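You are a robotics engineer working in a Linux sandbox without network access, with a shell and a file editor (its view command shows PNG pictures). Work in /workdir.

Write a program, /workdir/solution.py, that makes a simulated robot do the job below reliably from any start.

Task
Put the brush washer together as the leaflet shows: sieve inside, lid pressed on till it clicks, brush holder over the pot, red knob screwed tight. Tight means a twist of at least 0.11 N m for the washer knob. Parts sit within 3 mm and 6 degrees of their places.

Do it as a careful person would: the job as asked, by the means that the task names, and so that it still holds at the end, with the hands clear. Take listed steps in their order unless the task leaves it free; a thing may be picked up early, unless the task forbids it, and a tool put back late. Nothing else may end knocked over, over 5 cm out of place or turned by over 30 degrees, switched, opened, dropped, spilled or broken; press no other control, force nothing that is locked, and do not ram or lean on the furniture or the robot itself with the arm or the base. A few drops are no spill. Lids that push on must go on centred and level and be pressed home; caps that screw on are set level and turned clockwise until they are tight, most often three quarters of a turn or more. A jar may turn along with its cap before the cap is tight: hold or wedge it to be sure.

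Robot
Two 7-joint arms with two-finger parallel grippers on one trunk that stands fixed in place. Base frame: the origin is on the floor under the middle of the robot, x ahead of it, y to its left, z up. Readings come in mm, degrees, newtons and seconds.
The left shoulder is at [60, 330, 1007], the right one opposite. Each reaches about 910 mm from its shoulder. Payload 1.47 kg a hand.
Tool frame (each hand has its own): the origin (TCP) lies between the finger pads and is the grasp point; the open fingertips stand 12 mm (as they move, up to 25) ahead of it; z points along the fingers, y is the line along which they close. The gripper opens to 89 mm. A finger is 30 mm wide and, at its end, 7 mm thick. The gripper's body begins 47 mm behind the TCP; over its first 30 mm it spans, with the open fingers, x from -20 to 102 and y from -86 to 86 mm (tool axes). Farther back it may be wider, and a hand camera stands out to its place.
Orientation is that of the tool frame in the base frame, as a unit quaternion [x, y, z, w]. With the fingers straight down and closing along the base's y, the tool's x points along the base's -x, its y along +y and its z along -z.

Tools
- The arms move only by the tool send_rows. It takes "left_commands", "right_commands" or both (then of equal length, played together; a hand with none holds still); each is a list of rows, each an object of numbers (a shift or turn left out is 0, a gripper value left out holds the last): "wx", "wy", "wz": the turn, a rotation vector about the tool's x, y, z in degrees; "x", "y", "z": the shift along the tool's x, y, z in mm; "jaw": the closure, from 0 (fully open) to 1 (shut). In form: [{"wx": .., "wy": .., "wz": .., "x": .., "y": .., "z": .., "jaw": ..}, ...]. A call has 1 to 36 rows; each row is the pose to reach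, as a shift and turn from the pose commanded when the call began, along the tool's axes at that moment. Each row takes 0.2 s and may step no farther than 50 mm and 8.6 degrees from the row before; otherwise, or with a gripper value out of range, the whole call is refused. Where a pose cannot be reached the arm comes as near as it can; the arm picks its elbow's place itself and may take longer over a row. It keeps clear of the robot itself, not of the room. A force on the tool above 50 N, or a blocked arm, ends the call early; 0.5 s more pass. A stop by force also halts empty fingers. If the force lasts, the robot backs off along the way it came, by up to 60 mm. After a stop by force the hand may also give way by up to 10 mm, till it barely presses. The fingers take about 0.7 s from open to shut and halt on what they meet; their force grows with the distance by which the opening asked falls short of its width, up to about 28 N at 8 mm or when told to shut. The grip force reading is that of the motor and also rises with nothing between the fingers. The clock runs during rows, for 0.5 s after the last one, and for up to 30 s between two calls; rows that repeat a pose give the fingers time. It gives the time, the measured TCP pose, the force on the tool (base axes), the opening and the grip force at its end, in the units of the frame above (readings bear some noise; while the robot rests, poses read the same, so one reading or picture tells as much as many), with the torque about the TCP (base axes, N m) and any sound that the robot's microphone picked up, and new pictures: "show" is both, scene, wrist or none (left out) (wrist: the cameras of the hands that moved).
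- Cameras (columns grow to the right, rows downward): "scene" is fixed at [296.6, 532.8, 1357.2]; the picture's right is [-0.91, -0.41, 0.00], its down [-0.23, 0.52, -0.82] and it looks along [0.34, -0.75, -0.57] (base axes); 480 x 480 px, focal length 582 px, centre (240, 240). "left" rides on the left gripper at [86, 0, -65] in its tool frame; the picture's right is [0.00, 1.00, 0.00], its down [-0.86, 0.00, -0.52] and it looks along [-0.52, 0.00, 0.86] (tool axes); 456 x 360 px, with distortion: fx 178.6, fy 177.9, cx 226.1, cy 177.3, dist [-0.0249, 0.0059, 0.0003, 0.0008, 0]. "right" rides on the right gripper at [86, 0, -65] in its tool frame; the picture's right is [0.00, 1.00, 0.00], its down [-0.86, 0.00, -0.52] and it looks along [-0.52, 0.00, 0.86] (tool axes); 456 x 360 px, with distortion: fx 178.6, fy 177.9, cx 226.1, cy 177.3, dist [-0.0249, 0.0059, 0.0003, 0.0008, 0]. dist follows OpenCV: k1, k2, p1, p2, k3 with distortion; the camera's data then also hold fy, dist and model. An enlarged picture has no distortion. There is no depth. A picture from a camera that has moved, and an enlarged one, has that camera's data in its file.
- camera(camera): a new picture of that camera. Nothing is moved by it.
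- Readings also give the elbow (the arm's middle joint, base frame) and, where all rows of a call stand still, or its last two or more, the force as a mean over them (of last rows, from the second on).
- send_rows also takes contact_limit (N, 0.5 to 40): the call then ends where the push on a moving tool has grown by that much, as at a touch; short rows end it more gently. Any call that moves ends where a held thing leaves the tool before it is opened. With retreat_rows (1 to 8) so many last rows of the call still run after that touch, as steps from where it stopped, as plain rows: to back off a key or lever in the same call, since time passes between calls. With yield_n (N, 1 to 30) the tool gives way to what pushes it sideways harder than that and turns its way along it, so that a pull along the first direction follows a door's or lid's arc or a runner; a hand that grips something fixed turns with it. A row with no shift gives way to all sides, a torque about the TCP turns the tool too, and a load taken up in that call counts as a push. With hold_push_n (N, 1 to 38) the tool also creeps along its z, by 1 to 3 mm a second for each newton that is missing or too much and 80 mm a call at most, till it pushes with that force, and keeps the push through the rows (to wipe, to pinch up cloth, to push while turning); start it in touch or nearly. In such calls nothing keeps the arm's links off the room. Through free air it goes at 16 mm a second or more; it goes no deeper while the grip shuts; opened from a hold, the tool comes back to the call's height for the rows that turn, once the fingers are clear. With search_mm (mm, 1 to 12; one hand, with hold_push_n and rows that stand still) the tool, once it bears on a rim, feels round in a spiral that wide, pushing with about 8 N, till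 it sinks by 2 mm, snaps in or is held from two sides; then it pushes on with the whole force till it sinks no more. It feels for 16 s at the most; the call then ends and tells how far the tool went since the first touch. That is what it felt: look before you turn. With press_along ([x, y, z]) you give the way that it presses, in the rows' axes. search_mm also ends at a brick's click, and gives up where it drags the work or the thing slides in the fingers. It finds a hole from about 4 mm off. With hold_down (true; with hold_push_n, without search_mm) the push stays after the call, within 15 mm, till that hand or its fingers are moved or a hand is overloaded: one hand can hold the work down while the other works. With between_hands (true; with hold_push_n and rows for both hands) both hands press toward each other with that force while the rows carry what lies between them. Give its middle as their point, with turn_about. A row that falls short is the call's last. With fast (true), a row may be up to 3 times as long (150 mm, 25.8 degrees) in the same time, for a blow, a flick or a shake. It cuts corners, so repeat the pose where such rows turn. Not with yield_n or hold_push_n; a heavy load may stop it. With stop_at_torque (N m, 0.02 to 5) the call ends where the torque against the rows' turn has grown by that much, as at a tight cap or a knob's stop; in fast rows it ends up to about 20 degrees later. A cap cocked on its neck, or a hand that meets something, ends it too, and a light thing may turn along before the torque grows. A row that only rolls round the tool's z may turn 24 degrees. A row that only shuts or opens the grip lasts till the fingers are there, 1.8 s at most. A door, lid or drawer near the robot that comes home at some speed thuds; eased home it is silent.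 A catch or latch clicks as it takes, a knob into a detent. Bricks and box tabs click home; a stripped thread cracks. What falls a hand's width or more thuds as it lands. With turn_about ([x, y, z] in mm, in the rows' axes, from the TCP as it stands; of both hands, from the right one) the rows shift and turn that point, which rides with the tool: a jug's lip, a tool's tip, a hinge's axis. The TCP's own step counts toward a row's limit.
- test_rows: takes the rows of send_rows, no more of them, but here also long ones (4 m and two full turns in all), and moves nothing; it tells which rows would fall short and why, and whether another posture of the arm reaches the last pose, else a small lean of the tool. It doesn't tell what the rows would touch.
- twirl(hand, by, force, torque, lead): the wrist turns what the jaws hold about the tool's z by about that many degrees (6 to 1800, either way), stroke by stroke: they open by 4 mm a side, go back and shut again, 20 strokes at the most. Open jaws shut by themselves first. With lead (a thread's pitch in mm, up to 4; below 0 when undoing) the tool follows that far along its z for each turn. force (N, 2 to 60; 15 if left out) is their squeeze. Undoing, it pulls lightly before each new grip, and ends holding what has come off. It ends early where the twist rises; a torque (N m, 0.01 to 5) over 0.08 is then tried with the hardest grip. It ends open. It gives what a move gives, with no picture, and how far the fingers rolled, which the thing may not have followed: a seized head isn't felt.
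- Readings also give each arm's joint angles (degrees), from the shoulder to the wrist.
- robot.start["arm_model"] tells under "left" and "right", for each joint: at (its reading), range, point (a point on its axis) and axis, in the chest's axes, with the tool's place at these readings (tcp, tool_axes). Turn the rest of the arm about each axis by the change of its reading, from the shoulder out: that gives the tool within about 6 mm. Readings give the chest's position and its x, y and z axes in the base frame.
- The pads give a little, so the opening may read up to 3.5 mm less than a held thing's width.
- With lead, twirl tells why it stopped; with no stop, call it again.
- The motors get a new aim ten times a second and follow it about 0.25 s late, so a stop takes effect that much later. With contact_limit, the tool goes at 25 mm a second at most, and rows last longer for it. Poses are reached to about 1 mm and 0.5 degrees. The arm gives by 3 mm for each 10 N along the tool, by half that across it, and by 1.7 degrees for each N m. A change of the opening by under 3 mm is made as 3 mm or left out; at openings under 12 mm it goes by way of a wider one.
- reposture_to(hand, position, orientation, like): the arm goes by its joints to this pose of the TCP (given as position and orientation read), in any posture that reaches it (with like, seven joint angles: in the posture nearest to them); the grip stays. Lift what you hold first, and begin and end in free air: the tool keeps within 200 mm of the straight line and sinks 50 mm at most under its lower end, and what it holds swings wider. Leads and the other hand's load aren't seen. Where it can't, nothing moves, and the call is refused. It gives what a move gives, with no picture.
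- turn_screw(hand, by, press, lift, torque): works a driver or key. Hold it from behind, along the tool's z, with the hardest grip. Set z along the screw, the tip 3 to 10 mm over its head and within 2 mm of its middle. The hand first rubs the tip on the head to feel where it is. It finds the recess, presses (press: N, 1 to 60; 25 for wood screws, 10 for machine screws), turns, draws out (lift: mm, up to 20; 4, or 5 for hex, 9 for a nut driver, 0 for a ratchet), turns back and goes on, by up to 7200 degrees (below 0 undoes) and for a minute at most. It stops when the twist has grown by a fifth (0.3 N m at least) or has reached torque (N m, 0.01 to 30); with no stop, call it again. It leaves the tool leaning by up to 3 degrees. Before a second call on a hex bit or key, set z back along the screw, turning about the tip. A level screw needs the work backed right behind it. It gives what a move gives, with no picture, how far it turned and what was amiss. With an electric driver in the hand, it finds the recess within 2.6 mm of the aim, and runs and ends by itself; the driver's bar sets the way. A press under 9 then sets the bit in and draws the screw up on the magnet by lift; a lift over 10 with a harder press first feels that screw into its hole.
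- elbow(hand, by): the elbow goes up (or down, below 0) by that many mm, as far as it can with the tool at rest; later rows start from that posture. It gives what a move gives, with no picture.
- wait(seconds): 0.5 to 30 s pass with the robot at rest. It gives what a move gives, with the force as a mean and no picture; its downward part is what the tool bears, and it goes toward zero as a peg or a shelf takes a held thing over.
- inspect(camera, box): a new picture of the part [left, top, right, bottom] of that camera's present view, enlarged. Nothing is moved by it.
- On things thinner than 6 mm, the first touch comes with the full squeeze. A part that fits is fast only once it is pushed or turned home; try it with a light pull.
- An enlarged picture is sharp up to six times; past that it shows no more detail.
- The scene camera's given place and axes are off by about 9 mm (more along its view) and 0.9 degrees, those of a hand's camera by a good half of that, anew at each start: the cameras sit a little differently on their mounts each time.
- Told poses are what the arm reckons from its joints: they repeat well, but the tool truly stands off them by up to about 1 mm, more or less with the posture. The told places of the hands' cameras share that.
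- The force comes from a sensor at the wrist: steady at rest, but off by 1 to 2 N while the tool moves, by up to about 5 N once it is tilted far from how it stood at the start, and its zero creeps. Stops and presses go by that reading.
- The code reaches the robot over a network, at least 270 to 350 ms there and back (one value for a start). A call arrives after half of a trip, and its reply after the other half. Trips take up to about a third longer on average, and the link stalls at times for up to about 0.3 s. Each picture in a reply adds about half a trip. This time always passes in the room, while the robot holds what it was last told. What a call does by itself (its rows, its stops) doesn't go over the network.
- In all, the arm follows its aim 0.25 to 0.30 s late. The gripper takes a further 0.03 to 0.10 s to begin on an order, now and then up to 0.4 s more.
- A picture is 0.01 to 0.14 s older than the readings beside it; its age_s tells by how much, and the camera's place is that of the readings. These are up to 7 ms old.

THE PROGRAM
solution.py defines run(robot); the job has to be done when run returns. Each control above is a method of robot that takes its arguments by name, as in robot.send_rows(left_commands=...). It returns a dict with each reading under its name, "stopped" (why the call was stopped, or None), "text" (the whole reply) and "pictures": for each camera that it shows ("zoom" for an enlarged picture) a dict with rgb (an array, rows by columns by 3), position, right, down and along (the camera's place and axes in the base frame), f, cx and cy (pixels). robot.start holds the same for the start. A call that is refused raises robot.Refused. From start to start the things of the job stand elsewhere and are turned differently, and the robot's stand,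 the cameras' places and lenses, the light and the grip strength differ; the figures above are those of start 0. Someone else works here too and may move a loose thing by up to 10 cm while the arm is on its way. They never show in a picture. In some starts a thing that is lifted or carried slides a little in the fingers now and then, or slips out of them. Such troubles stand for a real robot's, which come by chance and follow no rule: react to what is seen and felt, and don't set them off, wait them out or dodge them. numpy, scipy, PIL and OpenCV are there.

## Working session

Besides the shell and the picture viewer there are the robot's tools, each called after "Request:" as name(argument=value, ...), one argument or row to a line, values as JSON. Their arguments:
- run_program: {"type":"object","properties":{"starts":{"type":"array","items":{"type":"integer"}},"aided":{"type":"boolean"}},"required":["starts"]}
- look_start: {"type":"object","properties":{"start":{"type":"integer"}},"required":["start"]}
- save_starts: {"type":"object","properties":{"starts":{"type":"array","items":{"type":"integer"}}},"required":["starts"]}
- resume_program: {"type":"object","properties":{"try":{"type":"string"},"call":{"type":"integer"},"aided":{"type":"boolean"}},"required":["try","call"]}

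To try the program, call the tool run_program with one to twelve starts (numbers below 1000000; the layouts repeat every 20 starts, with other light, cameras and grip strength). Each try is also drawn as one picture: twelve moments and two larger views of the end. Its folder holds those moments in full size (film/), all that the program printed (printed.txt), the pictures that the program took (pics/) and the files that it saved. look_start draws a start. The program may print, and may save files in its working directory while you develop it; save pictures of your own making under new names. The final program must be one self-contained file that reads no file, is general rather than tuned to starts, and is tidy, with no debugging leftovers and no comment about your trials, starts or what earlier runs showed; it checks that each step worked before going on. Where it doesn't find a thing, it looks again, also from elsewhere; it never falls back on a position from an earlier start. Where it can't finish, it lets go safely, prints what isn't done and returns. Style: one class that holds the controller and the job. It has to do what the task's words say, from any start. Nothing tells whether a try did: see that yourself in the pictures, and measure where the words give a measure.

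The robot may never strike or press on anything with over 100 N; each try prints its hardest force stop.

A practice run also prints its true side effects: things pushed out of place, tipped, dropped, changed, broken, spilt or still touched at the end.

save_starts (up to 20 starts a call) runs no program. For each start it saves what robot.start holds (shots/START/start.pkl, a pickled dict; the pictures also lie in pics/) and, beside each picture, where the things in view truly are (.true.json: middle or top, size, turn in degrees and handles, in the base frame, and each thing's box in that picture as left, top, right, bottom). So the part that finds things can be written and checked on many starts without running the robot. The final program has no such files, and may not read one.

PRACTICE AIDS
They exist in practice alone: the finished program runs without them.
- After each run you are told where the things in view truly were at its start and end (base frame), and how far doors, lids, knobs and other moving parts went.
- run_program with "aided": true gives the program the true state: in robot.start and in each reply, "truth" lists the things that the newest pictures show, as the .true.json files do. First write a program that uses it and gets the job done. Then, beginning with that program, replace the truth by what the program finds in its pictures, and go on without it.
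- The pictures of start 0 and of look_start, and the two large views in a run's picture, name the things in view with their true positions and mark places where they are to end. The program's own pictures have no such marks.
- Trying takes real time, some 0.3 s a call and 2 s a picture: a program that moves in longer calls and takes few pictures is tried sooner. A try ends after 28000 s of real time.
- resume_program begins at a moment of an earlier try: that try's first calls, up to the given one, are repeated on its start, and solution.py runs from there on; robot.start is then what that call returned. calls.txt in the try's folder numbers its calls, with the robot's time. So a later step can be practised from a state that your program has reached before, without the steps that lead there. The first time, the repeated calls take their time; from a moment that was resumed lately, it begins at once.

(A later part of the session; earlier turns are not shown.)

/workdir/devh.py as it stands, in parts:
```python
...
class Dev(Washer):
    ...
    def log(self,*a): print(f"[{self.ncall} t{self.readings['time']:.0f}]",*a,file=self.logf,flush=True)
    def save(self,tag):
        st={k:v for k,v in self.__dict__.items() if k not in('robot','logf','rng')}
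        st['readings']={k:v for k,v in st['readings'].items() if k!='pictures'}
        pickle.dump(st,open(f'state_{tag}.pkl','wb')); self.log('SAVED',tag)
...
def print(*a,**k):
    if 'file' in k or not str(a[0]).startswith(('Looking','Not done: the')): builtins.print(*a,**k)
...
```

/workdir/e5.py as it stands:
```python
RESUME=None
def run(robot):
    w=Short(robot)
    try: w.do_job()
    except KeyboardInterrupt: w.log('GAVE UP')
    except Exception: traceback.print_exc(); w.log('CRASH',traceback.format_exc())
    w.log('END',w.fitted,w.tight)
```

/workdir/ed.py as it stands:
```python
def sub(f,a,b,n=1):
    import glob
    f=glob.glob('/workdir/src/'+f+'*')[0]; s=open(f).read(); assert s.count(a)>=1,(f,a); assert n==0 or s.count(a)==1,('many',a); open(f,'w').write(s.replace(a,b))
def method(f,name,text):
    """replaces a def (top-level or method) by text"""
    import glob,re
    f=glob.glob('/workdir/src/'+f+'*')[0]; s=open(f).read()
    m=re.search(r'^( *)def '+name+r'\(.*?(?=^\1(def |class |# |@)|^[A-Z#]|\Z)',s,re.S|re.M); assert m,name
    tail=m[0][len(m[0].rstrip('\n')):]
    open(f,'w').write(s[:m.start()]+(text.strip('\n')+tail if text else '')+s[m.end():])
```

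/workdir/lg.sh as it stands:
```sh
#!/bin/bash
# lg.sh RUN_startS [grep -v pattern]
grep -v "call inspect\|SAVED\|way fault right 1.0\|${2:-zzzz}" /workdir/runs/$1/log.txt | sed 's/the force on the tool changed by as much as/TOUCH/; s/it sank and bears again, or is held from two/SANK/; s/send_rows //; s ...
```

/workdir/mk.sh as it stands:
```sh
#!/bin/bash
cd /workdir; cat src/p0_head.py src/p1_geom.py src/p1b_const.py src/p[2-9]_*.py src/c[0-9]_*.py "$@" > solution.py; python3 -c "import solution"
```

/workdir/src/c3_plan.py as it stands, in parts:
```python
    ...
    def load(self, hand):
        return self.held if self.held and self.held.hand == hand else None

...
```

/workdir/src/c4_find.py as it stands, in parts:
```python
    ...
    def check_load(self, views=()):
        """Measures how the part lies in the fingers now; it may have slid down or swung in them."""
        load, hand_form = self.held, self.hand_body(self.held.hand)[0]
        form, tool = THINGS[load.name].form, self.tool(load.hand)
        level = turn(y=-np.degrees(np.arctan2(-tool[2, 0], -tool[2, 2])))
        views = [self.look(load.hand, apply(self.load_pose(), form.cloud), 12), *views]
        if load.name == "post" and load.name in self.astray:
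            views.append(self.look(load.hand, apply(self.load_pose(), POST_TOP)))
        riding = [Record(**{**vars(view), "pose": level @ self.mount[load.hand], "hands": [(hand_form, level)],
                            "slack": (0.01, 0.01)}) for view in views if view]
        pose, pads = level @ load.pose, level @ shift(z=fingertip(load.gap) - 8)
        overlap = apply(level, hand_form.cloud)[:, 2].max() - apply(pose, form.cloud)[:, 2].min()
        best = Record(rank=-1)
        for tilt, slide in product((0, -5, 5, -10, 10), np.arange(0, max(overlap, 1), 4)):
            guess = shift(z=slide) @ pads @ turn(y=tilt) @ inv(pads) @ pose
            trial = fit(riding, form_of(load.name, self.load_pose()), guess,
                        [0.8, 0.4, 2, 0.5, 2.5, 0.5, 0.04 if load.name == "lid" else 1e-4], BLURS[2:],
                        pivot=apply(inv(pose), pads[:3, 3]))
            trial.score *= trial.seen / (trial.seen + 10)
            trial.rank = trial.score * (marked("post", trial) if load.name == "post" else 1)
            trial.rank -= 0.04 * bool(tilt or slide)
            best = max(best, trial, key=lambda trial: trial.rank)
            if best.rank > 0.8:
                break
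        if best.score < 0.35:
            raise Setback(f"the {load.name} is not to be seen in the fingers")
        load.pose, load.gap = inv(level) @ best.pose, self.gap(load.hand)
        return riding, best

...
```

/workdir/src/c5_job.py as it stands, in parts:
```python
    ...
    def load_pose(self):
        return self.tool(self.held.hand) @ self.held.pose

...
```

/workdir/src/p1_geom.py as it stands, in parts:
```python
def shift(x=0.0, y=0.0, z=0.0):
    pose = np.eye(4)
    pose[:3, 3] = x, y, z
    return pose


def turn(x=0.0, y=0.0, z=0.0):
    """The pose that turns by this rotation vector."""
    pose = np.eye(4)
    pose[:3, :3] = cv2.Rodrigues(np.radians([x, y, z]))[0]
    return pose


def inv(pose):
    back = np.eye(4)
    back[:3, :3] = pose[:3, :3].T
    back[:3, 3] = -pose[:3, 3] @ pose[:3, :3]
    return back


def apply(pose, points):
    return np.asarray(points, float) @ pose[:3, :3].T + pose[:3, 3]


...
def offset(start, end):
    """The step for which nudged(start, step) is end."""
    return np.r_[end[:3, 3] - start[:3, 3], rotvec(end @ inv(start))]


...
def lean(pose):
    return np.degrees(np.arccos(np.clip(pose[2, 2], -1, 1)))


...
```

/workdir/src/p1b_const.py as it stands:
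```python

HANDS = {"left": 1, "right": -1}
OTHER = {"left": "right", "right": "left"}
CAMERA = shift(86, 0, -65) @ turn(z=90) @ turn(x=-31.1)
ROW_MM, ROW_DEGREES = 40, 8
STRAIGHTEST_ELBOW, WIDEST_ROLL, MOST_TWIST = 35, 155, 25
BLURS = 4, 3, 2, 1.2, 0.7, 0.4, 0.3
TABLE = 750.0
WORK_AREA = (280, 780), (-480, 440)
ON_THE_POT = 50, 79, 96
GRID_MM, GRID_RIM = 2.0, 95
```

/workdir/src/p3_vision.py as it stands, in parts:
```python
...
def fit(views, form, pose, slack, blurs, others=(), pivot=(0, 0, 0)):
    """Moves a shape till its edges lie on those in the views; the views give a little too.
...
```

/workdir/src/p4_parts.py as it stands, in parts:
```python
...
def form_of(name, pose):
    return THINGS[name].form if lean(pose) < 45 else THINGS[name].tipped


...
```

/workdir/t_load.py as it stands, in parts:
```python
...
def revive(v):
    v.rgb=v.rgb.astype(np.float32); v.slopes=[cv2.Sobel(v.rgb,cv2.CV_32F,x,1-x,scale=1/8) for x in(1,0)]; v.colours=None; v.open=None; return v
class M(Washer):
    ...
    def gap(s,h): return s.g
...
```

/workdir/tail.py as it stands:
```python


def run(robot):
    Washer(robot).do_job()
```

Request:
run_program(
  starts=[125,126,127,128,129,130,131,132],
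  aided=true,
)

```text
start 125: the program ran to its end; ended at 481 s after 175 calls; force stops 0; side effects: none; picture: runs/034_start125/film.png
truly, at the start (base frame, mm): brush washer pot middle [541.0, -283.0, 789.0], turned 109.0 degrees; washer sieve middle [480.0, 85.0, 800.0], turned 23.0 degrees; washer post middle [586.0, 139.0, 839.0], turned -90.0 degrees; brush holder middle [576.0, 181.0, 762.0], turned -179.0 degrees; splash lid middle [484.0, -76.0, 770.0], turned -144.0 degrees; washer knob middle [593.0, -103.0, 763.0], turned -83.0 degrees; brush washer leaflet middle [764.0, -223.0, 883.0], turned -91.0 degrees; jar lid middle [710.0, 625.0, 809.0], turned -16.0 degrees; ochre paint jar middle [710.0, 625.0, 781.0], turned -16.0 degrees
truly, at the end (base frame, mm): brush washer pot middle [541.0, -283.0, 789.0], turned 109.0 degrees; washer sieve middle [547.0, -298.0, 803.0], turned -17.0 degrees; washer post middle [524.0, -233.0, 841.0], turned -161.0 degrees; brush holder middle [545.0, -279.0, 903.0], turned 107.0 degrees; splash lid middle [547.0, -298.0, 832.0], turned -170.0 degrees; washer knob middle [524.0, -233.0, 917.0], turned -113.0 degrees
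truly, parts that move: water mister trigger turns from 0 (shut) to 20 (open) degrees: -0 at the start, -0 to -0 on the way, -0 at the end
Done: the brush washer is put together.

start 126: the program ran to its end; ended at 568 s after 212 calls; force stops 0; side effects: none; picture: runs/034_start126/film.png
truly, at the start (base frame, mm): brush washer pot middle [572.0, -243.0, 789.0], turned -167.0 degrees; washer sieve middle [609.0, 37.0, 800.0], turned -90.0 degrees; washer post middle [610.0, 125.0, 839.0], turned -90.0 degrees; brush holder middle [483.0, 168.0, 762.0], turned -112.0 degrees; splash lid middle [482.0, -91.0, 769.0], turned 166.0 degrees; washer knob middle [613.0, -35.0, 763.0], turned 115.0 degrees; washer parts board middle [571.0, 25.0, 765.0], turned -90.0 degrees; wide 26 mm flat paintbrush middle [744.0, 130.0, 756.0], turned 87.0 degrees; 6 mm round paintbrush middle [793.0, 155.0, 754.0], turned 89.0 degrees; brush washer leaflet middle [808.0, -207.0, 883.0], turned -94.0 degrees
truly, at the end (base frame, mm): brush washer pot middle [572.0, -243.0, 789.0], turned -167.0 degrees; washer sieve middle [588.0, -239.0, 803.0], turned -46.0 degrees; washer post middle [520.0, -255.0, 841.0], turned -167.0 degrees; brush holder middle [569.0, -238.0, 903.0], turned -168.0 degrees; splash lid middle [587.0, -239.0, 832.0], turned 149.0 degrees; washer knob middle [521.0, -255.0, 917.0], turned -39.0 degrees
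Done: the brush washer is put together.

start 127: the program ran to its end; ended at 545 s after 199 calls; force stops 0; side effects: none; picture: runs/034_start127/film.png
truly, at the start (base frame, mm): brush washer pot middle [483.0, -277.0, 789.0], turned -150.0 degrees; washer sieve middle [516.0, 33.0, 800.0], turned -91.0 degrees; washer post middle [520.0, 121.0, 839.0], turned -91.0 degrees; brush holder middle [415.0, 84.0, 762.0], turned -91.0 degrees; splash lid middle [440.0, -69.0, 770.0], turned -91.0 degrees; washer knob middle [469.0, 107.0, 763.0], turned -65.0 degrees; washer parts board middle [477.0, 22.0, 765.0], turned -91.0 degrees; wide 26 mm flat paintbrush middle [644.0, 130.0, 756.0], turned 87.0 degrees; brush washer leaflet middle [716.0, -250.0, 883.0], turned -94.0 degrees; 6 mm round paintbrush middle [693.0, 155.0, 754.0], turned 89.0 degrees; plastic cup middle [784.0, 89.0, 786.0], turned -120.0 degrees; eraser middle [770.0, 220.0, 756.0], turned -20.0 degrees
truly, at the end (base frame, mm): brush washer pot middle [483.0, -277.0, 789.0], turned -150.0 degrees; washer sieve middle [497.0, -269.0, 803.0], turned -122.0 degrees; washer post middle [437.0, -303.0, 841.0], turned -60.0 degrees; brush holder middle [479.0, -274.0, 903.0], turned -153.0 degrees; splash lid middle [497.0, -269.0, 832.0], turned -103.0 degrees; washer knob middle [437.0, -303.0, 917.0], turned 140.0 degrees; ochre paint jar middle [660.0, 625.0, 781.0], turned -16.0 degrees
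Done: the brush washer is put together.

start 128: the program ran to its end; ended at 493 s after 173 calls; force stops 0; side effects: none; picture: runs/034_start128/film.png
truly, at the start (base frame, mm): brush washer pot middle [520.0, -184.0, 789.0], turned -179.0 degrees; washer sieve middle [571.0, 148.0, 800.0], turned -96.0 degrees; washer post middle [582.0, 235.0, 839.0], turned -96.0 degrees; brush holder middle [432.0, 193.0, 761.0], turned -85.0 degrees; splash lid middle [476.0, 4.0, 770.0], turned 87.0 degrees; washer knob middle [584.0, 74.0, 763.0], turned 107.0 degrees; washer parts board middle [532.0, 140.0, 765.0], turned -96.0 degrees; wide 26 mm flat paintbrush middle [694.0, 230.0, 756.0], turned 87.0 degrees; 6 mm round paintbrush middle [743.0, 255.0, 754.0], turned 89.0 degrees; brush washer leaflet middle [771.0, -142.0, 883.0], turned -89.0 degrees
truly, at the end (base frame, mm): brush washer pot middle [520.0, -184.0, 789.0], turned -180.0 degrees; washer sieve middle [536.0, -183.0, 803.0], turned -111.0 degrees; washer post middle [466.0, -183.0, 841.0], turned -180.0 degrees; brush holder middle [517.0, -177.0, 903.0], turned 179.0 degrees; splash lid middle [536.0, -183.0, 832.0], turned 60.0 degrees; washer knob middle [467.0, -183.0, 917.0], turned 56.0 degrees
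Done: the brush washer is put together.

start 129: the program ran to its end; ended at 586 s after 213 calls; force stops 0; side effects: none; picture: runs/034_start129/film.png
truly, at the start (base frame, mm): brush washer pot middle [469.0, -169.0, 789.0], turned 94.0 degrees; washer sieve middle [528.0, 138.0, 800.0], turned -88.0 degrees; washer post middle [526.0, 226.0, 839.0], turned -88.0 degrees; brush holder middle [380.0, 198.0, 761.0], turned -76.0 degrees; splash lid middle [459.0, 31.0, 770.0], turned -88.0 degrees; washer knob middle [487.0, 259.0, 763.0], turned 33.0 degrees; washer parts board middle [490.0, 124.0, 765.0], turned -88.0 degrees; brush washer leaflet middle [712.0, -144.0, 883.0], turned -90.0 degrees
truly, at the end (base frame, mm): brush washer pot middle [470.0, -169.0, 789.0], turned 93.0 degrees; washer sieve middle [471.0, -185.0, 803.0], turned -145.0 degrees; washer post middle [467.0, -116.0, 841.0], turned -177.0 degrees; brush holder middle [475.0, -167.0, 903.0], turned 92.0 degrees; splash lid middle [471.0, -185.0, 832.0], turned -116.0 degrees; washer knob middle [467.0, -117.0, 917.0], turned -46.0 degrees
truly, parts that move: water mister trigger turns from 0 (shut) to 20 (open) degrees: -0 at the start, -0 to -0 on the way, -0 at the end
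Done: the brush washer is put together.

start 130: the program ran to its end; ended at 491 s after 176 calls; force stops 0; side effects: none; picture: runs/034_start130/film.png
truly, at the start (base frame, mm): brush washer pot middle [532.0, -174.0, 789.0], turned -57.0 degrees; washer sieve middle [578.0, 142.0, 800.0], turned -90.0 degrees; washer post middle [580.0, 230.0, 839.0], turned -90.0 degrees; brush holder middle [482.0, 235.0, 762.0], turned -61.0 degrees; splash lid middle [446.0, 72.0, 770.0], turned -113.0 degrees; washer knob middle [618.0, -13.0, 763.0], turned -20.0 degrees; brush washer leaflet middle [769.0, -155.0, 883.0], turned -89.0 degrees; washer parts board middle [540.0, 130.0, 765.0], turned -90.0 degrees
truly, at the end (base frame, mm): brush washer pot middle [532.0, -174.0, 789.0], turned -57.0 degrees; washer sieve middle [524.0, -161.0, 803.0], turned -13.0 degrees; washer post middle [561.0, -218.0, 841.0], turned -147.0 degrees; brush holder middle [530.0, -178.0, 903.0], turned -59.0 degrees; splash lid middle [523.0, -160.0, 832.0], turned -124.0 degrees; washer knob middle [560.0, -218.0, 917.0], turned -76.0 degrees
truly, parts that move: water mister trigger turns from 0 (shut) to 20 (open) degrees: -0 at the start, -0 to -0 on the way, -0 at the end
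Done: the brush washer is put together.

start 131: the program ran to its end; ended at 500 s after 181 calls; force stops 0; side effects: none; picture: runs/034_start131/film.png
truly, at the start (base frame, mm): brush washer pot middle [529.0, -176.0, 789.0], turned -179.0 degrees; washer sieve middle [578.0, 142.0, 800.0], turned -90.0 degrees; washer post middle [580.0, 230.0, 839.0], turned -90.0 degrees; brush holder middle [476.0, 190.0, 762.0], turned -90.0 degrees; splash lid middle [475.0, 28.0, 770.0], turned 107.0 degrees; washer knob middle [579.0, 8.0, 763.0], turned 25.0 degrees; jar lid middle [710.0, 725.0, 809.0], turned -16.0 degrees; ochre paint jar middle [710.0, 725.0, 781.0], turned -16.0 degrees; brush washer leaflet middle [773.0, -166.0, 883.0], turned -92.0 degrees; plastic plate middle [770.0, 550.0, 756.0], turned -90.0 degrees
truly, at the end (base frame, mm): brush washer pot middle [522.0, -181.0, 789.0], turned -178.0 degrees; washer sieve middle [538.0, -181.0, 803.0], turned -115.0 degrees; washer post middle [468.0, -183.0, 841.0], turned -177.0 degrees; brush holder middle [519.0, -175.0, 903.0], turned -178.0 degrees; splash lid middle [538.0, -181.0, 832.0], turned 80.0 degrees; washer knob middle [469.0, -183.0, 917.0], turned 0.0 degrees
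truly, parts that move: water mister trigger turns from 0 (shut) to 20 (open) degrees: -0 at the start, -0 to -0 on the way, -0 at the end
Done: the brush washer is put together.

start 132: the program ran to its end; ended at 495 s after 172 calls; force stops 0; side effects: none; picture: runs/034_start132/film.png
truly, at the start (base frame, mm): brush washer pot middle [522.0, -210.0, 789.0], turned 32.0 degrees; washer sieve middle [578.0, 92.0, 800.0], turned -90.0 degrees; washer post middle [580.0, 180.0, 839.0], turned -90.0 degrees; brush holder middle [468.0, 202.0, 762.0], turned 116.0 degrees; splash lid middle [465.0, -31.0, 770.0], turned 70.0 degrees; washer knob middle [595.0, -37.0, 763.0], turned 135.0 degrees; brush washer leaflet middle [772.0, -158.0, 883.0], turned -90.0 degrees; washer parts board middle [540.0, 80.0, 765.0], turned -90.0 degrees
truly, at the end (base frame, mm): brush washer pot middle [522.0, -211.0, 789.0], turned 31.0 degrees; washer sieve middle [508.0, -219.0, 803.0], turned 151.0 degrees; washer post middle [567.0, -183.0, 841.0], turned -149.0 degrees; brush holder middle [528.0, -217.0, 903.0], turned 34.0 degrees; splash lid middle [508.0, -219.0, 832.0], turned 41.0 degrees; washer knob middle [566.0, -184.0, 917.0], turned 8.0 degrees
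Done: the brush washer is put together.
```

```bash
cd /workdir && python3 sm.py 034
```

```text
034_start125
   [175 t481] END ['sieve', 'lid', 'post', 'holder', 'knob'] True
034_start126
   [22 t44] SETBACK the fingers missed the sieve
   [212 t568] END ['sieve', 'lid', 'post', 'holder', 'knob'] True
034_start127
   [51 t101] SETBACK the fingers missed the lid
   [199 t544] END ['sieve', 'lid', 'post', 'holder', 'knob'] True
034_start128
   [55 t98] held 0.60 [-0.2, -0.1, 3.3, 0.0, -0.1, -0.0]
   [107 t206] held 0.59 [-2.6, 0.3, -3.0, 0.2, -6.2, 0.5]
   [173 t493] END ['sieve', 'lid', 'post', 'holder', 'knob'] True
034_start129
   [22 t39] held 0.82 [-0.3, -0.5, 9.5, 0.3, -0.5, 0.0]
   [143 t292] SETBACK the fingers missed the knob
   [213 t586] END ['sieve', 'lid', 'post', 'holder', 'knob'] True
034_start130
   [80 t148] held 0.80 [4.4, 0.3, 3.0, -0.1, 2.8, -0.1]
   [85 t159] held 0.87 [-5.0, -0.5, -3.5, 0.2, -2.8, 0.1]
   [176 t491] END ['sieve', 'lid', 'post', 'holder', 'knob'] True
034_start131
   [181 t500] END ['sieve', 'lid', 'post', 'holder', 'knob'] True
034_start132
   [80 t158] held 0.76 [4.2, 0.1, 4.1, -0.0, 2.8, 0.0]
   [85 t167] held 0.78 [-3.7, 0.1, -4.3, -0.1, -2.9, -0.1]
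   [172 t495] END ['sieve', 'lid', 'post', 'holder', 'knob'] True
```

```bash
cd /workdir && for r in 128 130 132; do grep "] held" runs/034_start$r/log.txt | cut -c1-150 | sed 's/  */ /g'; echo; done; cat st.py
```

```text
[22 t39] held f3 score 0.77 n185 moved [ 0.4 -0. -0.3 0. 0.1 -0. ] ERR [0.39 0.71 0.68] yaw -0.0 tilt 0
[27 t47] held f4 score 0.83 n397 moved [-0.1 0.1 0.1 -0.2 -0.1 0. ] ERR [ 0.33 -0.02 0.06] yaw -0.0 tilt 0
[50 t90] held f10 score 0.79 n209 moved [ 0.1 0.1 -0.3 -0.2 -0.2 0. ] ERR [0.3 0.95 0.54] yaw -0.0 tilt 0
[55 t98] held f11 score 0.60 n627 moved [-0.2 -0.1 3.3 0. -0.1 -0. ] ERR [ 1.03 0.87 -0.21] yaw -0.0 tilt 1
[80 t149] held f17 score 0.82 n140 moved [ 0.7 -0.1 0.2 -0. 0.7 -0.2] ERR [-0.02 1.74 -0.03] yaw -0.3 tilt 0
[86 t160] held f18 score 0.77 n217 moved [-0.5 -0.1 0.6 0.1 -0.3 -0.1] ERR [ 2.03 0.68 -1.02] yaw 0.1 tilt 1
[107 t206] held f24 score 0.59 n106 moved [-2.6 0.3 -3. 0.2 -6.2 0.5] ERR [-0.14 3.03 3.89] yaw -1.3 tilt 11
[112 t213] held f25 score 0.61 n247 moved [-1.1 0.2 1.8 0.6 0.8 0. ] ERR [5.55 1.65 4.26] yaw -0.9 tilt 12
[136 t270] held f31 score 0.65 n106 moved [-0.8 -0.1 1.1 0. -0.2 0. ] ERR [-0.22 -0.57 -1.2 ] yaw -0.0 tilt 0
[141 t277] held f32 score 0.77 n318 moved [-0.4 0. 0.3 -0.1 -0.2 -0. ] ERR [-0.43 -0.73 -0.63] yaw -0.0 tilt 3

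[22 t36] held f3 score 0.76 n182 moved [-0.2 0.2 -0.3 0. 0. -0. ] ERR [-0.2 0.02 0.07] yaw -0.0 tilt 0
[27 t44] held f4 score 0.67 n418 moved [-0.1 -0. 0.2 -0.1 0. 0. ] ERR [-0.54 0.12 -0.44] yaw 0.0 tilt 0
[50 t90] held f10 score 0.76 n207 moved [ 0. -0. -0. -0. -0.3 -0. ] ERR [-0.27 0.17 -0.25] yaw -0.0 tilt 0
[55 t96] held f11 score 0.76 n621 moved [-0. 0. -0. -0. -0. 0.] ERR [-0.71 -0.93 0.47] yaw 0.0 tilt 0
[80 t148] held f17 score 0.80 n163 moved [ 4.4 0.3 3. -0.1 2.8 -0.1] ERR [ 1.56 0.53 -2.88] yaw -0.1 tilt 0
[85 t159] held f18 score 0.87 n260 moved [-5. -0.5 -3.5 0.2 -2.8 0.1] ERR [-0.03 0.54 -0.41] yaw 0.1 tilt 3
[110 t215] held f24 score 0.86 n119 moved [ 0. 0.1 0.2 -0.2 0.2 -0.3] ERR [-0.27 0.03 0.16] yaw 0.1 tilt 0
[115 t222] held f25 score 0.89 n252 moved [ 0.5 -0. -0.4 -0.2 0.1 0.1] ERR [-0.22 -0.36 -0.84] yaw -0.3 tilt 0
[136 t263] held f31 score 0.63 n108 moved [-1.9 0.1 2.1 0.1 -1.4 0. ] ERR [ 0.57 -0.25 -0.91] yaw 0.0 tilt 0
[141 t270] held f32 score 0.64 n324 moved [-0.5 -0. 0.3 -0.1 -0.7 -0. ] ERR [ 0.64 -0.15 -0.2 ] yaw 0.0 tilt 5

[22 t39] held f3 score 0.62 n181 moved [-0. 0. 0.3 0.1 -0. -0. ] ERR [0.07 0.25 0.54] yaw -0.0 tilt 0
[27 t49] held f4 score 0.64 n438 moved [-0.1 0. 0.4 -0.1 0.3 -0. ] ERR [-0.71 -0.75 -0.55] yaw -0.0 tilt 0
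[50 t97] held f10 score 0.77 n209 moved [-0.1 -0. 0. 0.1 -0.1 0. ] ERR [-0.07 -0.7 -0.05] yaw 0.0 tilt 7
[55 t104] held f11 score 0.79 n630 moved [-0.3 -0.2 0.2 0.3 -0.3 -0.1] ERR [-0.16 -1.28 -0.06] yaw 0.0 tilt 0
[80 t158] held f17 score 0.76 n162 moved [ 4.2 0.1 4.1 -0. 2.8 0. ] ERR [ 0.27 0.81 -2.8 ] yaw -0.5 tilt 0
[85 t167] held f18 score 0.78 n253 moved [-3.7 0.1 -4.3 -0.1 -2.9 -0.1] ERR [ 0.79 -0.27 0.05] yaw -0.2 tilt 3
[106 t215] held f24 score 0.78 n120 moved [ 0. -0.1 -0.4 0.1 0.6 0.2] ERR [ 0.52 -0.67 0.2 ] yaw 0.0 tilt 0
[112 t224] held f25 score 0.70 n254 moved [-0.2 0. 0.4 0.1 -0.1 -0.1] ERR [ 0.04 0.04 -0.08] yaw -0.3 tilt 0
[133 t265] held f31 score 0.68 n112 moved [-1.3 -0.1 1.3 -0.1 -0.9 -0. ] ERR [ 0.08 -1.19 -0.72] yaw -0.0 tilt 0
[138 t272] held f32 score 0.74 n336 moved [-0.5 0. 0.6 0.2 0. 0. ] ERR [-0.45 -1.79 -1.89] yaw 0.0 tilt 3

import sys,glob
from PIL import Image, ImageDraw
d=sys.argv[1]; fs=[f for k in sys.argv[2:] for f in sorted(glob.glob(f'runs/{d}*/f{int(k):03d}_*.jpg'))]
ims=[Image.open(f) for f in fs]
cols=2 if len(ims)>3 else 1
w=max(i.width for i in ims)
W=Image.new('RGB',(w*cols,360*((len(ims)+cols-1)//cols)))
for k,(i,f) in enumerate(zip(ims,fs)):
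    ImageDraw.Draw(i).text((3,3),f[5:],fill=(255,0,255)); W.paste(i,(k%cols*w,k//cols*360))
W.save('v/a.png')
```

```bash
cd /workdir && python3 - <<'EOF'
from PIL import Image
a=[Image.open(f) for f in ['runs/034_start130/f017_held.jpg','runs/034_start132/f017_held.jpg','runs/034_start128/f024_held.jpg','runs/034_start128/f025_held.jpg']]
W=Image.new('RGB',(1368,720)); [W.paste(i,(456*k,0)) for k,i in enumerate(a[:3])]; W.paste(a[3],(0,360)); W.save('v/a.png')
EOF
W=190 ./lg.sh 034_start128 | awk -F'[][ ]' '$2>95 && $2<130'
```

```text
[97 t187] pin pot f20 score 0.83 n461 520.1,-182.8,750.2 y-178.9 l0.0 moved [-0.8 -0.6 0.2 0. 0. -0.1] ERR [0.16 1.18 0.22] yaw 0.1 tilt 0
[97 t187] pin post f21 score 0.91 n273 465.4,-183.7,760.6 y0.8 l0.3 moved [-0.7 0.1 2.6 0.2 -0.2 -0.3] ERR [-0.97 1.03 2.61] yaw -0.2 tilt 0
[97 t187] ASSEMBLY post True [0.67 2.61 0.31]
[97 t187] plan holder left cost 14 take 439.6,166.9,784.1 y-84.9 l177.5 put 486.6,-183.4,924.8 y-178.9 l180.0 1.3s
[101 t195] measure holder f22 score 0.90 n219 439.0,194.3,755.8 y-84.8 l12.5 moved [ 1.4 -1.3 -0.3 1.1 -6.2 0.4] ERR [ 0.89 0.85 -0.66] yaw 0.2 tilt 12
[101 t195] pin holder f23 score 0.70 n216 436.8,196.1,750.4 y-84.8 l0.0 moved [-1.1 1.7 0.4 -0. -0. -0.2] ERR [-0.2 2.54 -4.65] yaw 0.2 tilt 12
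[101 t195] plan holder left cost 12 take 440.4,165.3,784.3 y-84.8 l177.9 put 486.6,-183.4,924.8 y-178.9 l180.0 0.6s
[107 t206] held f24 score 0.59 n106 moved [-2.6 0.3 -3. 0.2 -6.2 0.5] ERR [-0.14 3.03 3.89] yaw -1.3 tilt 11
[112 t213] held f25 score 0.61 n247 moved [-1.1 0.2 1.8 0.6 0.8 0. ] ERR [5.55 1.65 4.26] yaw -0.9 tilt 12
[112 t213] pin post f26 score 0.90 n258 467.3,-183.3,760.5 y1.7 l0.3 moved [ 1.9 0.4 -0.1 -0. -0. 0.9] ERR [0.94 1.44 2.48] yaw 0.7 tilt 0
[116 t227] call left TOUCH F [0.4, 0.5, 0.3] at 487.2,-184.4,950.6 y-178.2 l174.5 gap 19.2 h 23.1
[117 t234] call left SANK ['the left went: [3.5, 0.7, -24.7]', 'push 8'] F [0.5, 0.6, 0.3] at 491.2,-184.1,925.9 y-178.2 l174.5 gap 18.5 h -1.6
[117 t234] INSERT holder True h -4.1 [ 4.45 0.53 -4.16 0.14 0.09 0.01]
[123 t240] pin pot f27 score 0.82 n415 520.4,-182.6,750.1 y-179.0 l0.1 moved [ 0.2 0.2 0.1 0. 0. -0. ] ERR [0.4 1.4 0.13] yaw 0.0 tilt 0
[123 t240] pin holder f28 score 0.77 n206 516.1,-183.0,894.8 y-178.3 l9.5 moved [-0.4 -0.3 2.1 -0.4 3. 0.7] ERR [-0.08 1.11 1.73] yaw -0.3 tilt 10
[123 t240] ASSEMBLY holder True [0.89 5.22 9.54]
[123 t240] plan knob right cost 9 take 585.1,77.4,785.3 y158.8 l178.6 put 466.3,-183.6,939.1 y121.0 l180.0 0.2s
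[125 t249] call reposture_to right F [-0.7, -0.1, -0.2] at 350.9,-469.3,1058.4 y120.2 l179.6 gap 75.5
[128 t257] call reposture_to right F [-0.7, 0.0, 0.2] at 538.2,122.3,852.8 y158.9 l178.5 gap 49.6
```

View /workdir/v/a.png

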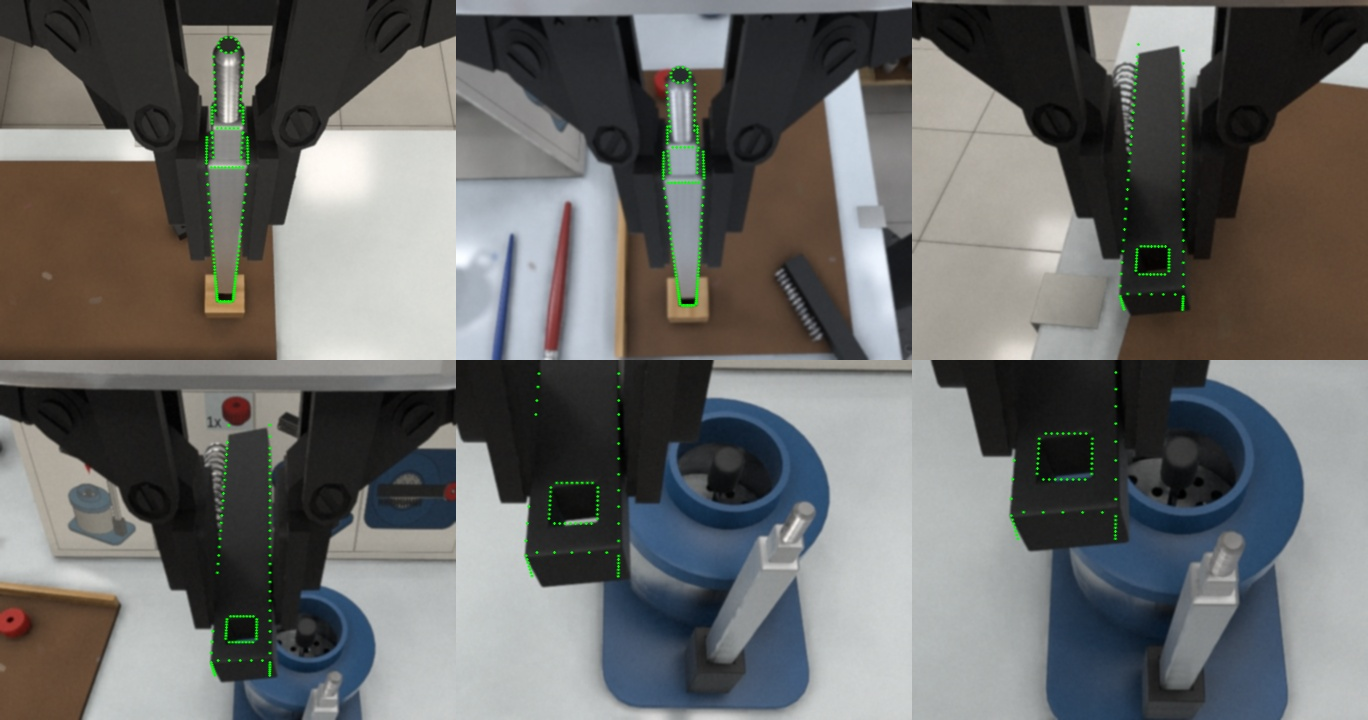

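```bash
cd /workdir && python3 - <<'EOF'
import glob,re,collections
G=collections.defaultdict(list)
for d in sorted(glob.glob('runs/02[5-9]_*')+glob.glob('runs/0[3-9]*')):
    try: L=open(d+'/log.txt').read().split('\n')
    except FileNotFoundError: continue
    name=None; seen=set()
    for l in L:
        m=re.search(r'plan (\w+)',l)
        if m: name=m[1]
        m=re.search(r'gap (\S+) h',l)
        if m and (name,m[1]) not in seen: seen.add((name,m[1])); G[name].append(float(m[1]))
for n,v in G.items(): print(n,sorted(collections.Counter(v).items()))
EOF
```

```text
sieve [(0.0, 1), (13.5, 6), (13.6, 7), (13.7, 9), (14.0, 3)]
lid [(49.9, 1), (51.1, 4), (51.2, 2), (51.3, 3), (51.5, 4), (51.6, 4), (51.8, 1), (52.1, 3), (52.4, 1), (52.5, 2), (52.7, 2), (52.8, 7), (52.9, 1), (53.2, 1)]
post [(0.0, 2), (5.5, 1), (11.8, 2), (11.9, 5), (12.0, 15), (12.1, 1), (12.2, 1), (25.9, 1), (26.1, 3)]
holder [(0.0, 2), (17.9, 4), (18.0, 11), (18.1, 2), (18.2, 2), (18.3, 1), (18.4, 2), (18.5, 1), (19.1, 1), (19.2, 1), (31.9, 1), (32.0, 2), (32.1, 1), (32.3, 1)]
knob [(25.2, 6), (25.3, 1), (25.5, 2), (25.6, 1), (25.7, 2), (25.8, 2), (26.0, 2), (26.1, 1), (26.3, 1), (26.4, 1), (40.1, 1), (40.3, 1), (42.2, 1), (88.9, 1)]
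```

```bash
cd /workdir && python3 - <<'EOF'
from ed import *
sub('c4','''        best = Record(rank=-1)
        for tilt, slide in product((0, -5, 5, -10, 10), np.arange(0, max(overlap, 1), 4)):
            guess = shift(z=slide) @ pads @ turn(y=tilt) @ inv(pads) @ pose
            trial = fit(riding, form_of(load.name, self.load_pose()), guess,
                        [0.8, 0.4, 2, 0.5, 2.5, 0.5, 0.04 if load.name == "lid" else 1e-4], BLURS[2:],
                        pivot=apply(inv(pose), pads[:3, 3]))
''','''        askew = load.name == "holder" and self.gap(load.hand) > load.width + 0.25
        slack = [0.8, 0.4, 2, 4 if askew else 0.5, 2.5, 0.5, 0.04 if load.name == "lid" else 1e-4]
        best = Record(rank=-1)
        for roll, tilt, slide in product((0, -9, 9) if askew else [0], (0, -5, 5, -10, 10),
                                         np.arange(0, max(overlap, 1), 4)):
            guess = shift(z=slide) @ pads @ turn(roll, tilt) @ inv(pads) @ pose
            trial = fit(riding, form_of(load.name, self.load_pose()), guess, slack, BLURS[2:],
                        pivot=apply(inv(pose), pads[:3, 3]))
''')
sub('c4','0.04 * bool(tilt or slide)','0.04 * bool(roll or tilt or slide)')
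EOF
./mk.sh tail.py && cat > t_one.py <<'EOF'
import sys; sys.argv=[sys.argv[0],'none','0']+sys.argv[1:]
src=open('t_load.py').read().split("name=sys.argv[1]")[0]; exec(src)
NAMES={'sieve':(0,0,44),'lid':(0,0,14.5),'post':(0,0,83),'holder':(0,-6,6),'knob':(0,0,7)}
for f in sys.argv[3:]:
    d=pickle.load(open(f,'rb')); d['views']=[revive(v) for v in d['views']]
    m=M(d,d['guess']); m.held.width={'holder':18,'post':12}.get(d['name'],m.g); m.g+=0.2; t=time.time()
    r,b=m.check_load(d['views'][1:]); P=m.load_pose()
    print(f[5:],m.g,f'{b.score:.2f}',offset(d['guess'],m.held.pose),'lean %.1f'%lean(P),d['truth'][0]['tilt'],apply(P,NAMES[d['name']])-d['truth'][0]['centre'],f'{time.time()-t:.0f}s')
EOF
python3 t_one.py runs/034_start128/d02[45]_held_holder.pkl
```

```text
034_start128/d024_held_holder.pkl 19.2 0.68 [-0.5 -1.   0.6  9.2 -0.2 -0.2] lean 9.3 11 [ 0.4  1.4 -0.6] 1s
034_start128/d025_held_holder.pkl 19.2 0.74 [ 0.5 -1.1  0.7  7.6  1.7  0.5] lean 7.6 12 [4.2 0.9 4.7] 2s
```

```bash
cd /workdir && sed -i 's/m=M(d,d\[.guess.\]);/m=M(d,m.held.pose if "m" in dir() and len(sys.argv)==5 else d["guess"]);/' t_one.py && python3 t_one.py runs/034_start128/d02[45]_held_holder.pkl; time python3 t_load.py holder 2 2
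```

```text
034_start128/d024_held_holder.pkl 19.2 0.68 [-0.5 -1.   0.6  9.2 -0.2 -0.2] lean 9.3 11 [ 0.4  1.4 -0.6] 1s
034_start128/d025_held_holder.pkl 19.2 0.77 [ 2.3 -1.3  3.4  9.9  6.  -0.1] lean 11.3 12 [2.4 0.9 2. ] 3s
030_start117/d030_h 1 0.84 [-1.1 -0.1  0.6]
034_start128/d025_h 3 0.71 [-1.2 -0.   0.6]
holder 22 over 1.2: 0 over 3: 0 0.63s each
real	0m14.200s
user	0m14.345s
sys	0m0.048s
```

```bash
cd /workdir && ./mk.sh devh.py e5.py
```

```text
(no output)
```

Request:
run_program(
  starts=[133,134,135,136,137,138,139,140],
  aided=true,
)

```text
start 133: the program ran to its end; ended at 577 s after 206 calls; force stops 0; side effects: none; picture: runs/035_start133/film.png
truly, at the start (base frame, mm): brush washer pot middle [558.0, -219.0, 789.0], turned 70.0 degrees; washer sieve middle [633.0, 89.0, 800.0], turned -89.0 degrees; washer post middle [633.0, 177.0, 839.0], turned -89.0 degrees; brush holder middle [530.0, 136.0, 762.0], turned -89.0 degrees; splash lid middle [561.0, -16.0, 770.0], turned -89.0 degrees; washer knob middle [647.0, 19.0, 763.0], turned 105.0 degrees; washer parts board middle [595.0, 76.0, 765.0], turned -89.0 degrees; brush washer leaflet middle [823.0, -184.0, 883.0], turned -91.0 degrees
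truly, at the end (base frame, mm): brush washer pot middle [558.0, -219.0, 789.0], turned 70.0 degrees; washer sieve middle [554.0, -234.0, 803.0], turned -113.0 degrees; washer post middle [576.0, -169.0, 841.0], turned -20.0 degrees; brush holder middle [562.0, -219.0, 903.0], turned 67.0 degrees; splash lid middle [553.0, -234.0, 832.0], turned -94.0 degrees; washer knob middle [576.0, -170.0, 917.0], turned 28.0 degrees
truly, parts that move: water mister trigger turns from 0 (shut) to 20 (open) degrees: -0 at the start, -0 to -0 on the way, -0 at the end
Done: the brush washer is put together.

start 134: the program ran to its end; ended at 688 s after 214 calls; force stops 0; side effects: none; picture: runs/035_start134/film.png
truly, at the start (base frame, mm): brush washer pot middle [518.0, -162.0, 789.0], turned 102.0 degrees; washer sieve middle [524.0, 115.0, 800.0], turned -86.0 degrees; washer post middle [520.0, 203.0, 839.0], turned -86.0 degrees; brush holder middle [419.0, 156.0, 762.0], turned -86.0 degrees; splash lid middle [459.0, 6.0, 770.0], turned -86.0 degrees; washer knob middle [567.0, 18.0, 763.0], turned -162.0 degrees; washer parts board middle [487.0, 100.0, 765.0], turned -86.0 degrees; brush washer leaflet middle [721.0, -130.0, 883.0], turned -87.0 degrees; wide 26 mm flat paintbrush middle [644.0, 230.0, 756.0], turned 87.0 degrees; 6 mm round paintbrush middle [693.0, 255.0, 754.0], turned 89.0 degrees; plastic cup middle [784.0, 189.0, 786.0], turned -120.0 degrees; water mister trigger middle [870.0, 61.0, 930.0], turned to -0.0 degrees (shut 0.0, open 20.0)
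truly, at the end (base frame, mm): brush washer pot middle [518.0, -168.0, 789.0], turned 103.0 degrees; washer sieve middle [523.0, -184.0, 803.0], turned -128.0 degrees; washer post middle [611.0, 177.0, 756.0], turned -155.0 degrees; brush holder middle [419.0, 156.0, 762.0], turned -86.0 degrees; splash lid middle [522.0, -183.0, 832.0], turned -112.0 degrees; washer knob middle [567.0, 17.0, 763.0], turned -162.0 degrees; wide 26 mm flat paintbrush middle [650.0, 230.0, 756.0], turned 85.0 degrees; 6 mm round paintbrush middle [693.0, 255.0, 754.0], turned 89.0 degrees; washer parts board middle [487.0, 100.0, 765.0], turned -86.0 degrees; plastic cup middle [784.0, 189.0, 786.0], turned -120.0 degrees; eraser middle [770.0, 320.0, 756.0], turned -20.0 degrees; pencil middle [713.0, 421.0, 753.0], turned -22.0 degrees; water mister middle [870.0, 30.0, 862.0], turned -90.0 degrees; plastic plate middle [720.0, 550.0, 756.0], turned -90.0 degrees; brush washer leaflet middle [721.0, -130.0, 883.0], turned -87.0 degrees; blue-spattered easel middle [973.0, 454.0, 1034.0], turned -88.0 degrees
truly, parts that move: water mister trigger turns from 0 (shut) to 20 (open) degrees: -0 at the start, -0 to -0 on the way, -0 at the end

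start 135: the program ran to its end; ended at 509 s after 179 calls; force stops 0; side effects: none; picture: runs/035_start135/film.png
truly, at the start (base frame, mm): brush washer pot middle [625.0, -274.0, 789.0], turned -60.0 degrees; washer sieve middle [678.0, 42.0, 800.0], turned -90.0 degrees; washer post middle [680.0, 130.0, 839.0], turned -90.0 degrees; brush holder middle [567.0, 138.0, 762.0], turned -170.0 degrees; splash lid middle [552.0, 10.0, 770.0], turned 29.0 degrees; washer knob middle [714.0, 157.0, 763.0], turned -12.0 degrees
truly, at the end (base frame, mm): brush washer pot middle [625.0, -274.0, 789.0], turned -60.0 degrees; washer sieve middle [617.0, -260.0, 803.0], turned -150.0 degrees; washer post middle [652.0, -320.0, 841.0], turned -150.0 degrees; brush holder middle [622.0, -278.0, 903.0], turned -62.0 degrees; splash lid middle [617.0, -260.0, 832.0], turned -17.0 degrees; washer knob middle [651.0, -319.0, 917.0], turned -58.0 degrees
Done: the brush washer is put together.

start 136: the program ran to its end; ended at 504 s after 181 calls; force stops 0; side effects: none; picture: runs/035_start136/film.png
truly, at the start (base frame, mm): brush washer pot middle [467.0, -106.0, 789.0], turned 8.0 degrees; washer sieve middle [528.0, 142.0, 800.0], turned -90.0 degrees; washer post middle [530.0, 230.0, 839.0], turned -90.0 degrees; brush holder middle [406.0, 198.0, 762.0], turned 142.0 degrees; splash lid middle [455.0, 38.0, 770.0], turned -90.0 degrees; washer knob middle [554.0, 5.0, 763.0], turned -81.0 degrees; washer parts board middle [490.0, 130.0, 765.0], turned -90.0 degrees; brush washer leaflet middle [714.0, -159.0, 883.0], turned -90.0 degrees; wide 26 mm flat paintbrush middle [644.0, 230.0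, 756.0], turned 87.0 degrees; 6 mm round paintbrush middle [693.0, 255.0, 754.0], turned 89.0 degrees
truly, at the end (base frame, mm): brush washer pot middle [467.0, -106.0, 789.0], turned 8.0 degrees; washer sieve middle [451.0, -108.0, 803.0], turned 128.0 degrees; washer post middle [519.0, -98.0, 841.0], turned 8.0 degrees; brush holder middle [469.0, -110.0, 903.0], turned 6.0 degrees; splash lid middle [451.0, -108.0, 832.0], turned -112.0 degrees; washer knob middle [518.0, -98.0, 917.0], turned -102.0 degrees
truly, parts that move: water mister trigger turns from 0 (shut) to 20 (open) degrees: -0 at the start, -0 to -0 on the way, -0 at the end
Done: the brush washer is put together.

start 137: the program ran to its end; ended at 492 s after 177 calls; force stops 0; side effects: none; picture: runs/035_start137/film.png
truly, at the start (base frame, mm): brush washer pot middle [638.0, -140.0, 789.0], turned 122.0 degrees; washer sieve middle [674.0, 133.0, 800.0], turned -94.0 degrees; washer post middle [681.0, 220.0, 839.0], turned -94.0 degrees; brush holder middle [539.0, 217.0, 762.0], turned 81.0 degrees; splash lid middle [594.0, 34.0, 770.0], turned -94.0 degrees; washer knob middle [690.0, -6.0, 763.0], turned 67.0 degrees
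truly, at the end (base frame, mm): brush washer pot middle [639.0, -140.0, 789.0], turned 122.0 degrees; washer sieve middle [648.0, -154.0, 803.0], turned -29.0 degrees; washer post middle [611.0, -95.0, 841.0], turned -58.0 degrees; brush holder middle [643.0, -135.0, 903.0], turned 121.0 degrees; splash lid middle [647.0, -154.0, 832.0], turned -106.0 degrees; washer knob middle [612.0, -96.0, 917.0], turned 156.0 degrees
truly, parts that move: water mister trigger turns from 0 (shut) to 20 (open) degrees: -0 at the start, -0 to -0 on the way, -0 at the end
Done: the brush washer is put together.

start 138: the program ran to its end; ended at 535 s after 183 calls; force stops 0; side effects: none; picture: runs/035_start138/film.png
truly, at the start (base frame, mm): brush washer pot middle [578.0, -117.0, 789.0], turned -76.0 degrees; washer sieve middle [628.0, 142.0, 800.0], turned -90.0 degrees; washer post middle [630.0, 230.0, 839.0], turned -90.0 degrees; brush holder middle [497.0, 230.0, 762.0], turned -74.0 degrees; splash lid middle [555.0, 38.0, 770.0], turned -90.0 degrees; washer knob middle [668.0, 7.0, 763.0], turned -90.0 degrees; washer parts board middle [590.0, 130.0, 765.0], turned -90.0 degrees; brush washer leaflet middle [825.0, -155.0, 883.0], turned -90.0 degrees
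truly, at the end (base frame, mm): brush washer pot middle [581.0, -110.0, 789.0], turned -73.0 degrees; washer sieve middle [577.0, -95.0, 803.0], turned -43.0 degrees; washer post middle [596.0, -161.0, 841.0], turned -73.0 degrees; brush holder middle [578.0, -112.0, 903.0], turned -77.0 degrees; splash lid middle [576.0, -94.0, 832.0], turned -90.0 degrees; washer knob middle [596.0, -160.0, 917.0], turned -166.0 degrees
truly, parts that move: water mister trigger turns from 0 (shut) to 20 (open) degrees: -0 at the start, -0 to -0 on the way, -0 at the end
Done: the brush washer is put together.

start 139: the program ran to its end; ended at 494 s after 176 calls; force stops 0; side effects: none; picture: runs/035_start139/film.png
truly, at the start (base frame, mm): brush washer pot middle [417.0, -177.0, 789.0], turned -179.0 degrees; washer sieve middle [471.0, 128.0, 800.0], turned -89.0 degrees; washer post middle [471.0, 216.0, 839.0], turned -89.0 degrees; brush holder middle [388.0, 273.0, 760.0], turned 149.0 degrees; splash lid middle [393.0, -3.0, 770.0], turned -130.0 degrees; washer knob middle [376.0, 166.0, 763.0], turned -71.0 degrees; washer parts board middle [433.0, 115.0, 765.0], turned -89.0 degrees; brush washer leaflet middle [658.0, -166.0, 883.0], turned -91.0 degrees; wide 26 mm flat paintbrush middle [594.0, 230.0, 756.0], turned 87.0 degrees
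truly, at the end (base frame, mm): brush washer pot middle [417.0, -177.0, 789.0], turned -180.0 degrees; washer sieve middle [433.0, -177.0, 803.0], turned -118.0 degrees; washer post middle [364.0, -178.0, 841.0], turned -180.0 degrees; brush holder middle [415.0, -173.0, 903.0], turned 178.0 degrees; splash lid middle [433.0, -177.0, 832.0], turned -143.0 degrees; washer knob middle [365.0, -178.0, 917.0], turned -115.0 degrees; pencil middle [663.0, 421.0, 753.0], turned -22.0 degrees; jar lid middle [610.0, 725.0, 809.0], turned -16.0 degrees; plastic plate middle [670.0, 550.0, 756.0], turned -90.0 degrees
truly, parts that move: water mister trigger turns from 0 (shut) to 20 (open) degrees: -0 at the start, -0 to -0 on the way, -0 at the end
Done: the brush washer is put together.

start 140: the program ran to its end; ended at 930 s after 341 calls; force stops 0; side effects: none; picture: runs/035_start140/film.png
truly, at the start (base frame, mm): brush washer pot middle [640.0, -224.0, 789.0], turned 2.0 degrees; washer sieve middle [662.0, 52.0, 800.0], turned -86.0 degrees; washer post middle [657.0, 140.0, 839.0], turned -86.0 degrees; brush holder middle [556.0, 93.0, 762.0], turned -86.0 degrees; splash lid middle [597.0, -57.0, 770.0], turned -86.0 degrees; washer knob middle [692.0, -58.0, 763.0], turned -86.0 degrees; washer parts board middle [625.0, 37.0, 765.0], turned -86.0 degrees; wide 26 mm flat paintbrush middle [794.0, 180.0, 756.0], turned 87.0 degrees
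truly, at the end (base frame, mm): brush washer pot middle [640.0, -224.0, 789.0], turned 2.0 degrees; washer sieve middle [624.0, -225.0, 803.0], turned -114.0 degrees; washer post middle [693.0, -222.0, 841.0], turned 2.0 degrees; brush holder middle [642.0, -229.0, 903.0], turned 0.0 degrees; splash lid middle [624.0, -225.0, 832.0], turned 151.0 degrees; washer knob middle [692.0, -222.0, 917.0], turned 151.0 degrees
truly, parts that move: water mister trigger turns from 0 (shut) to 20 (open) degrees: -0 at the start, -0 to -0 on the way, -0 at the end
Done: the brush washer is put together.
```

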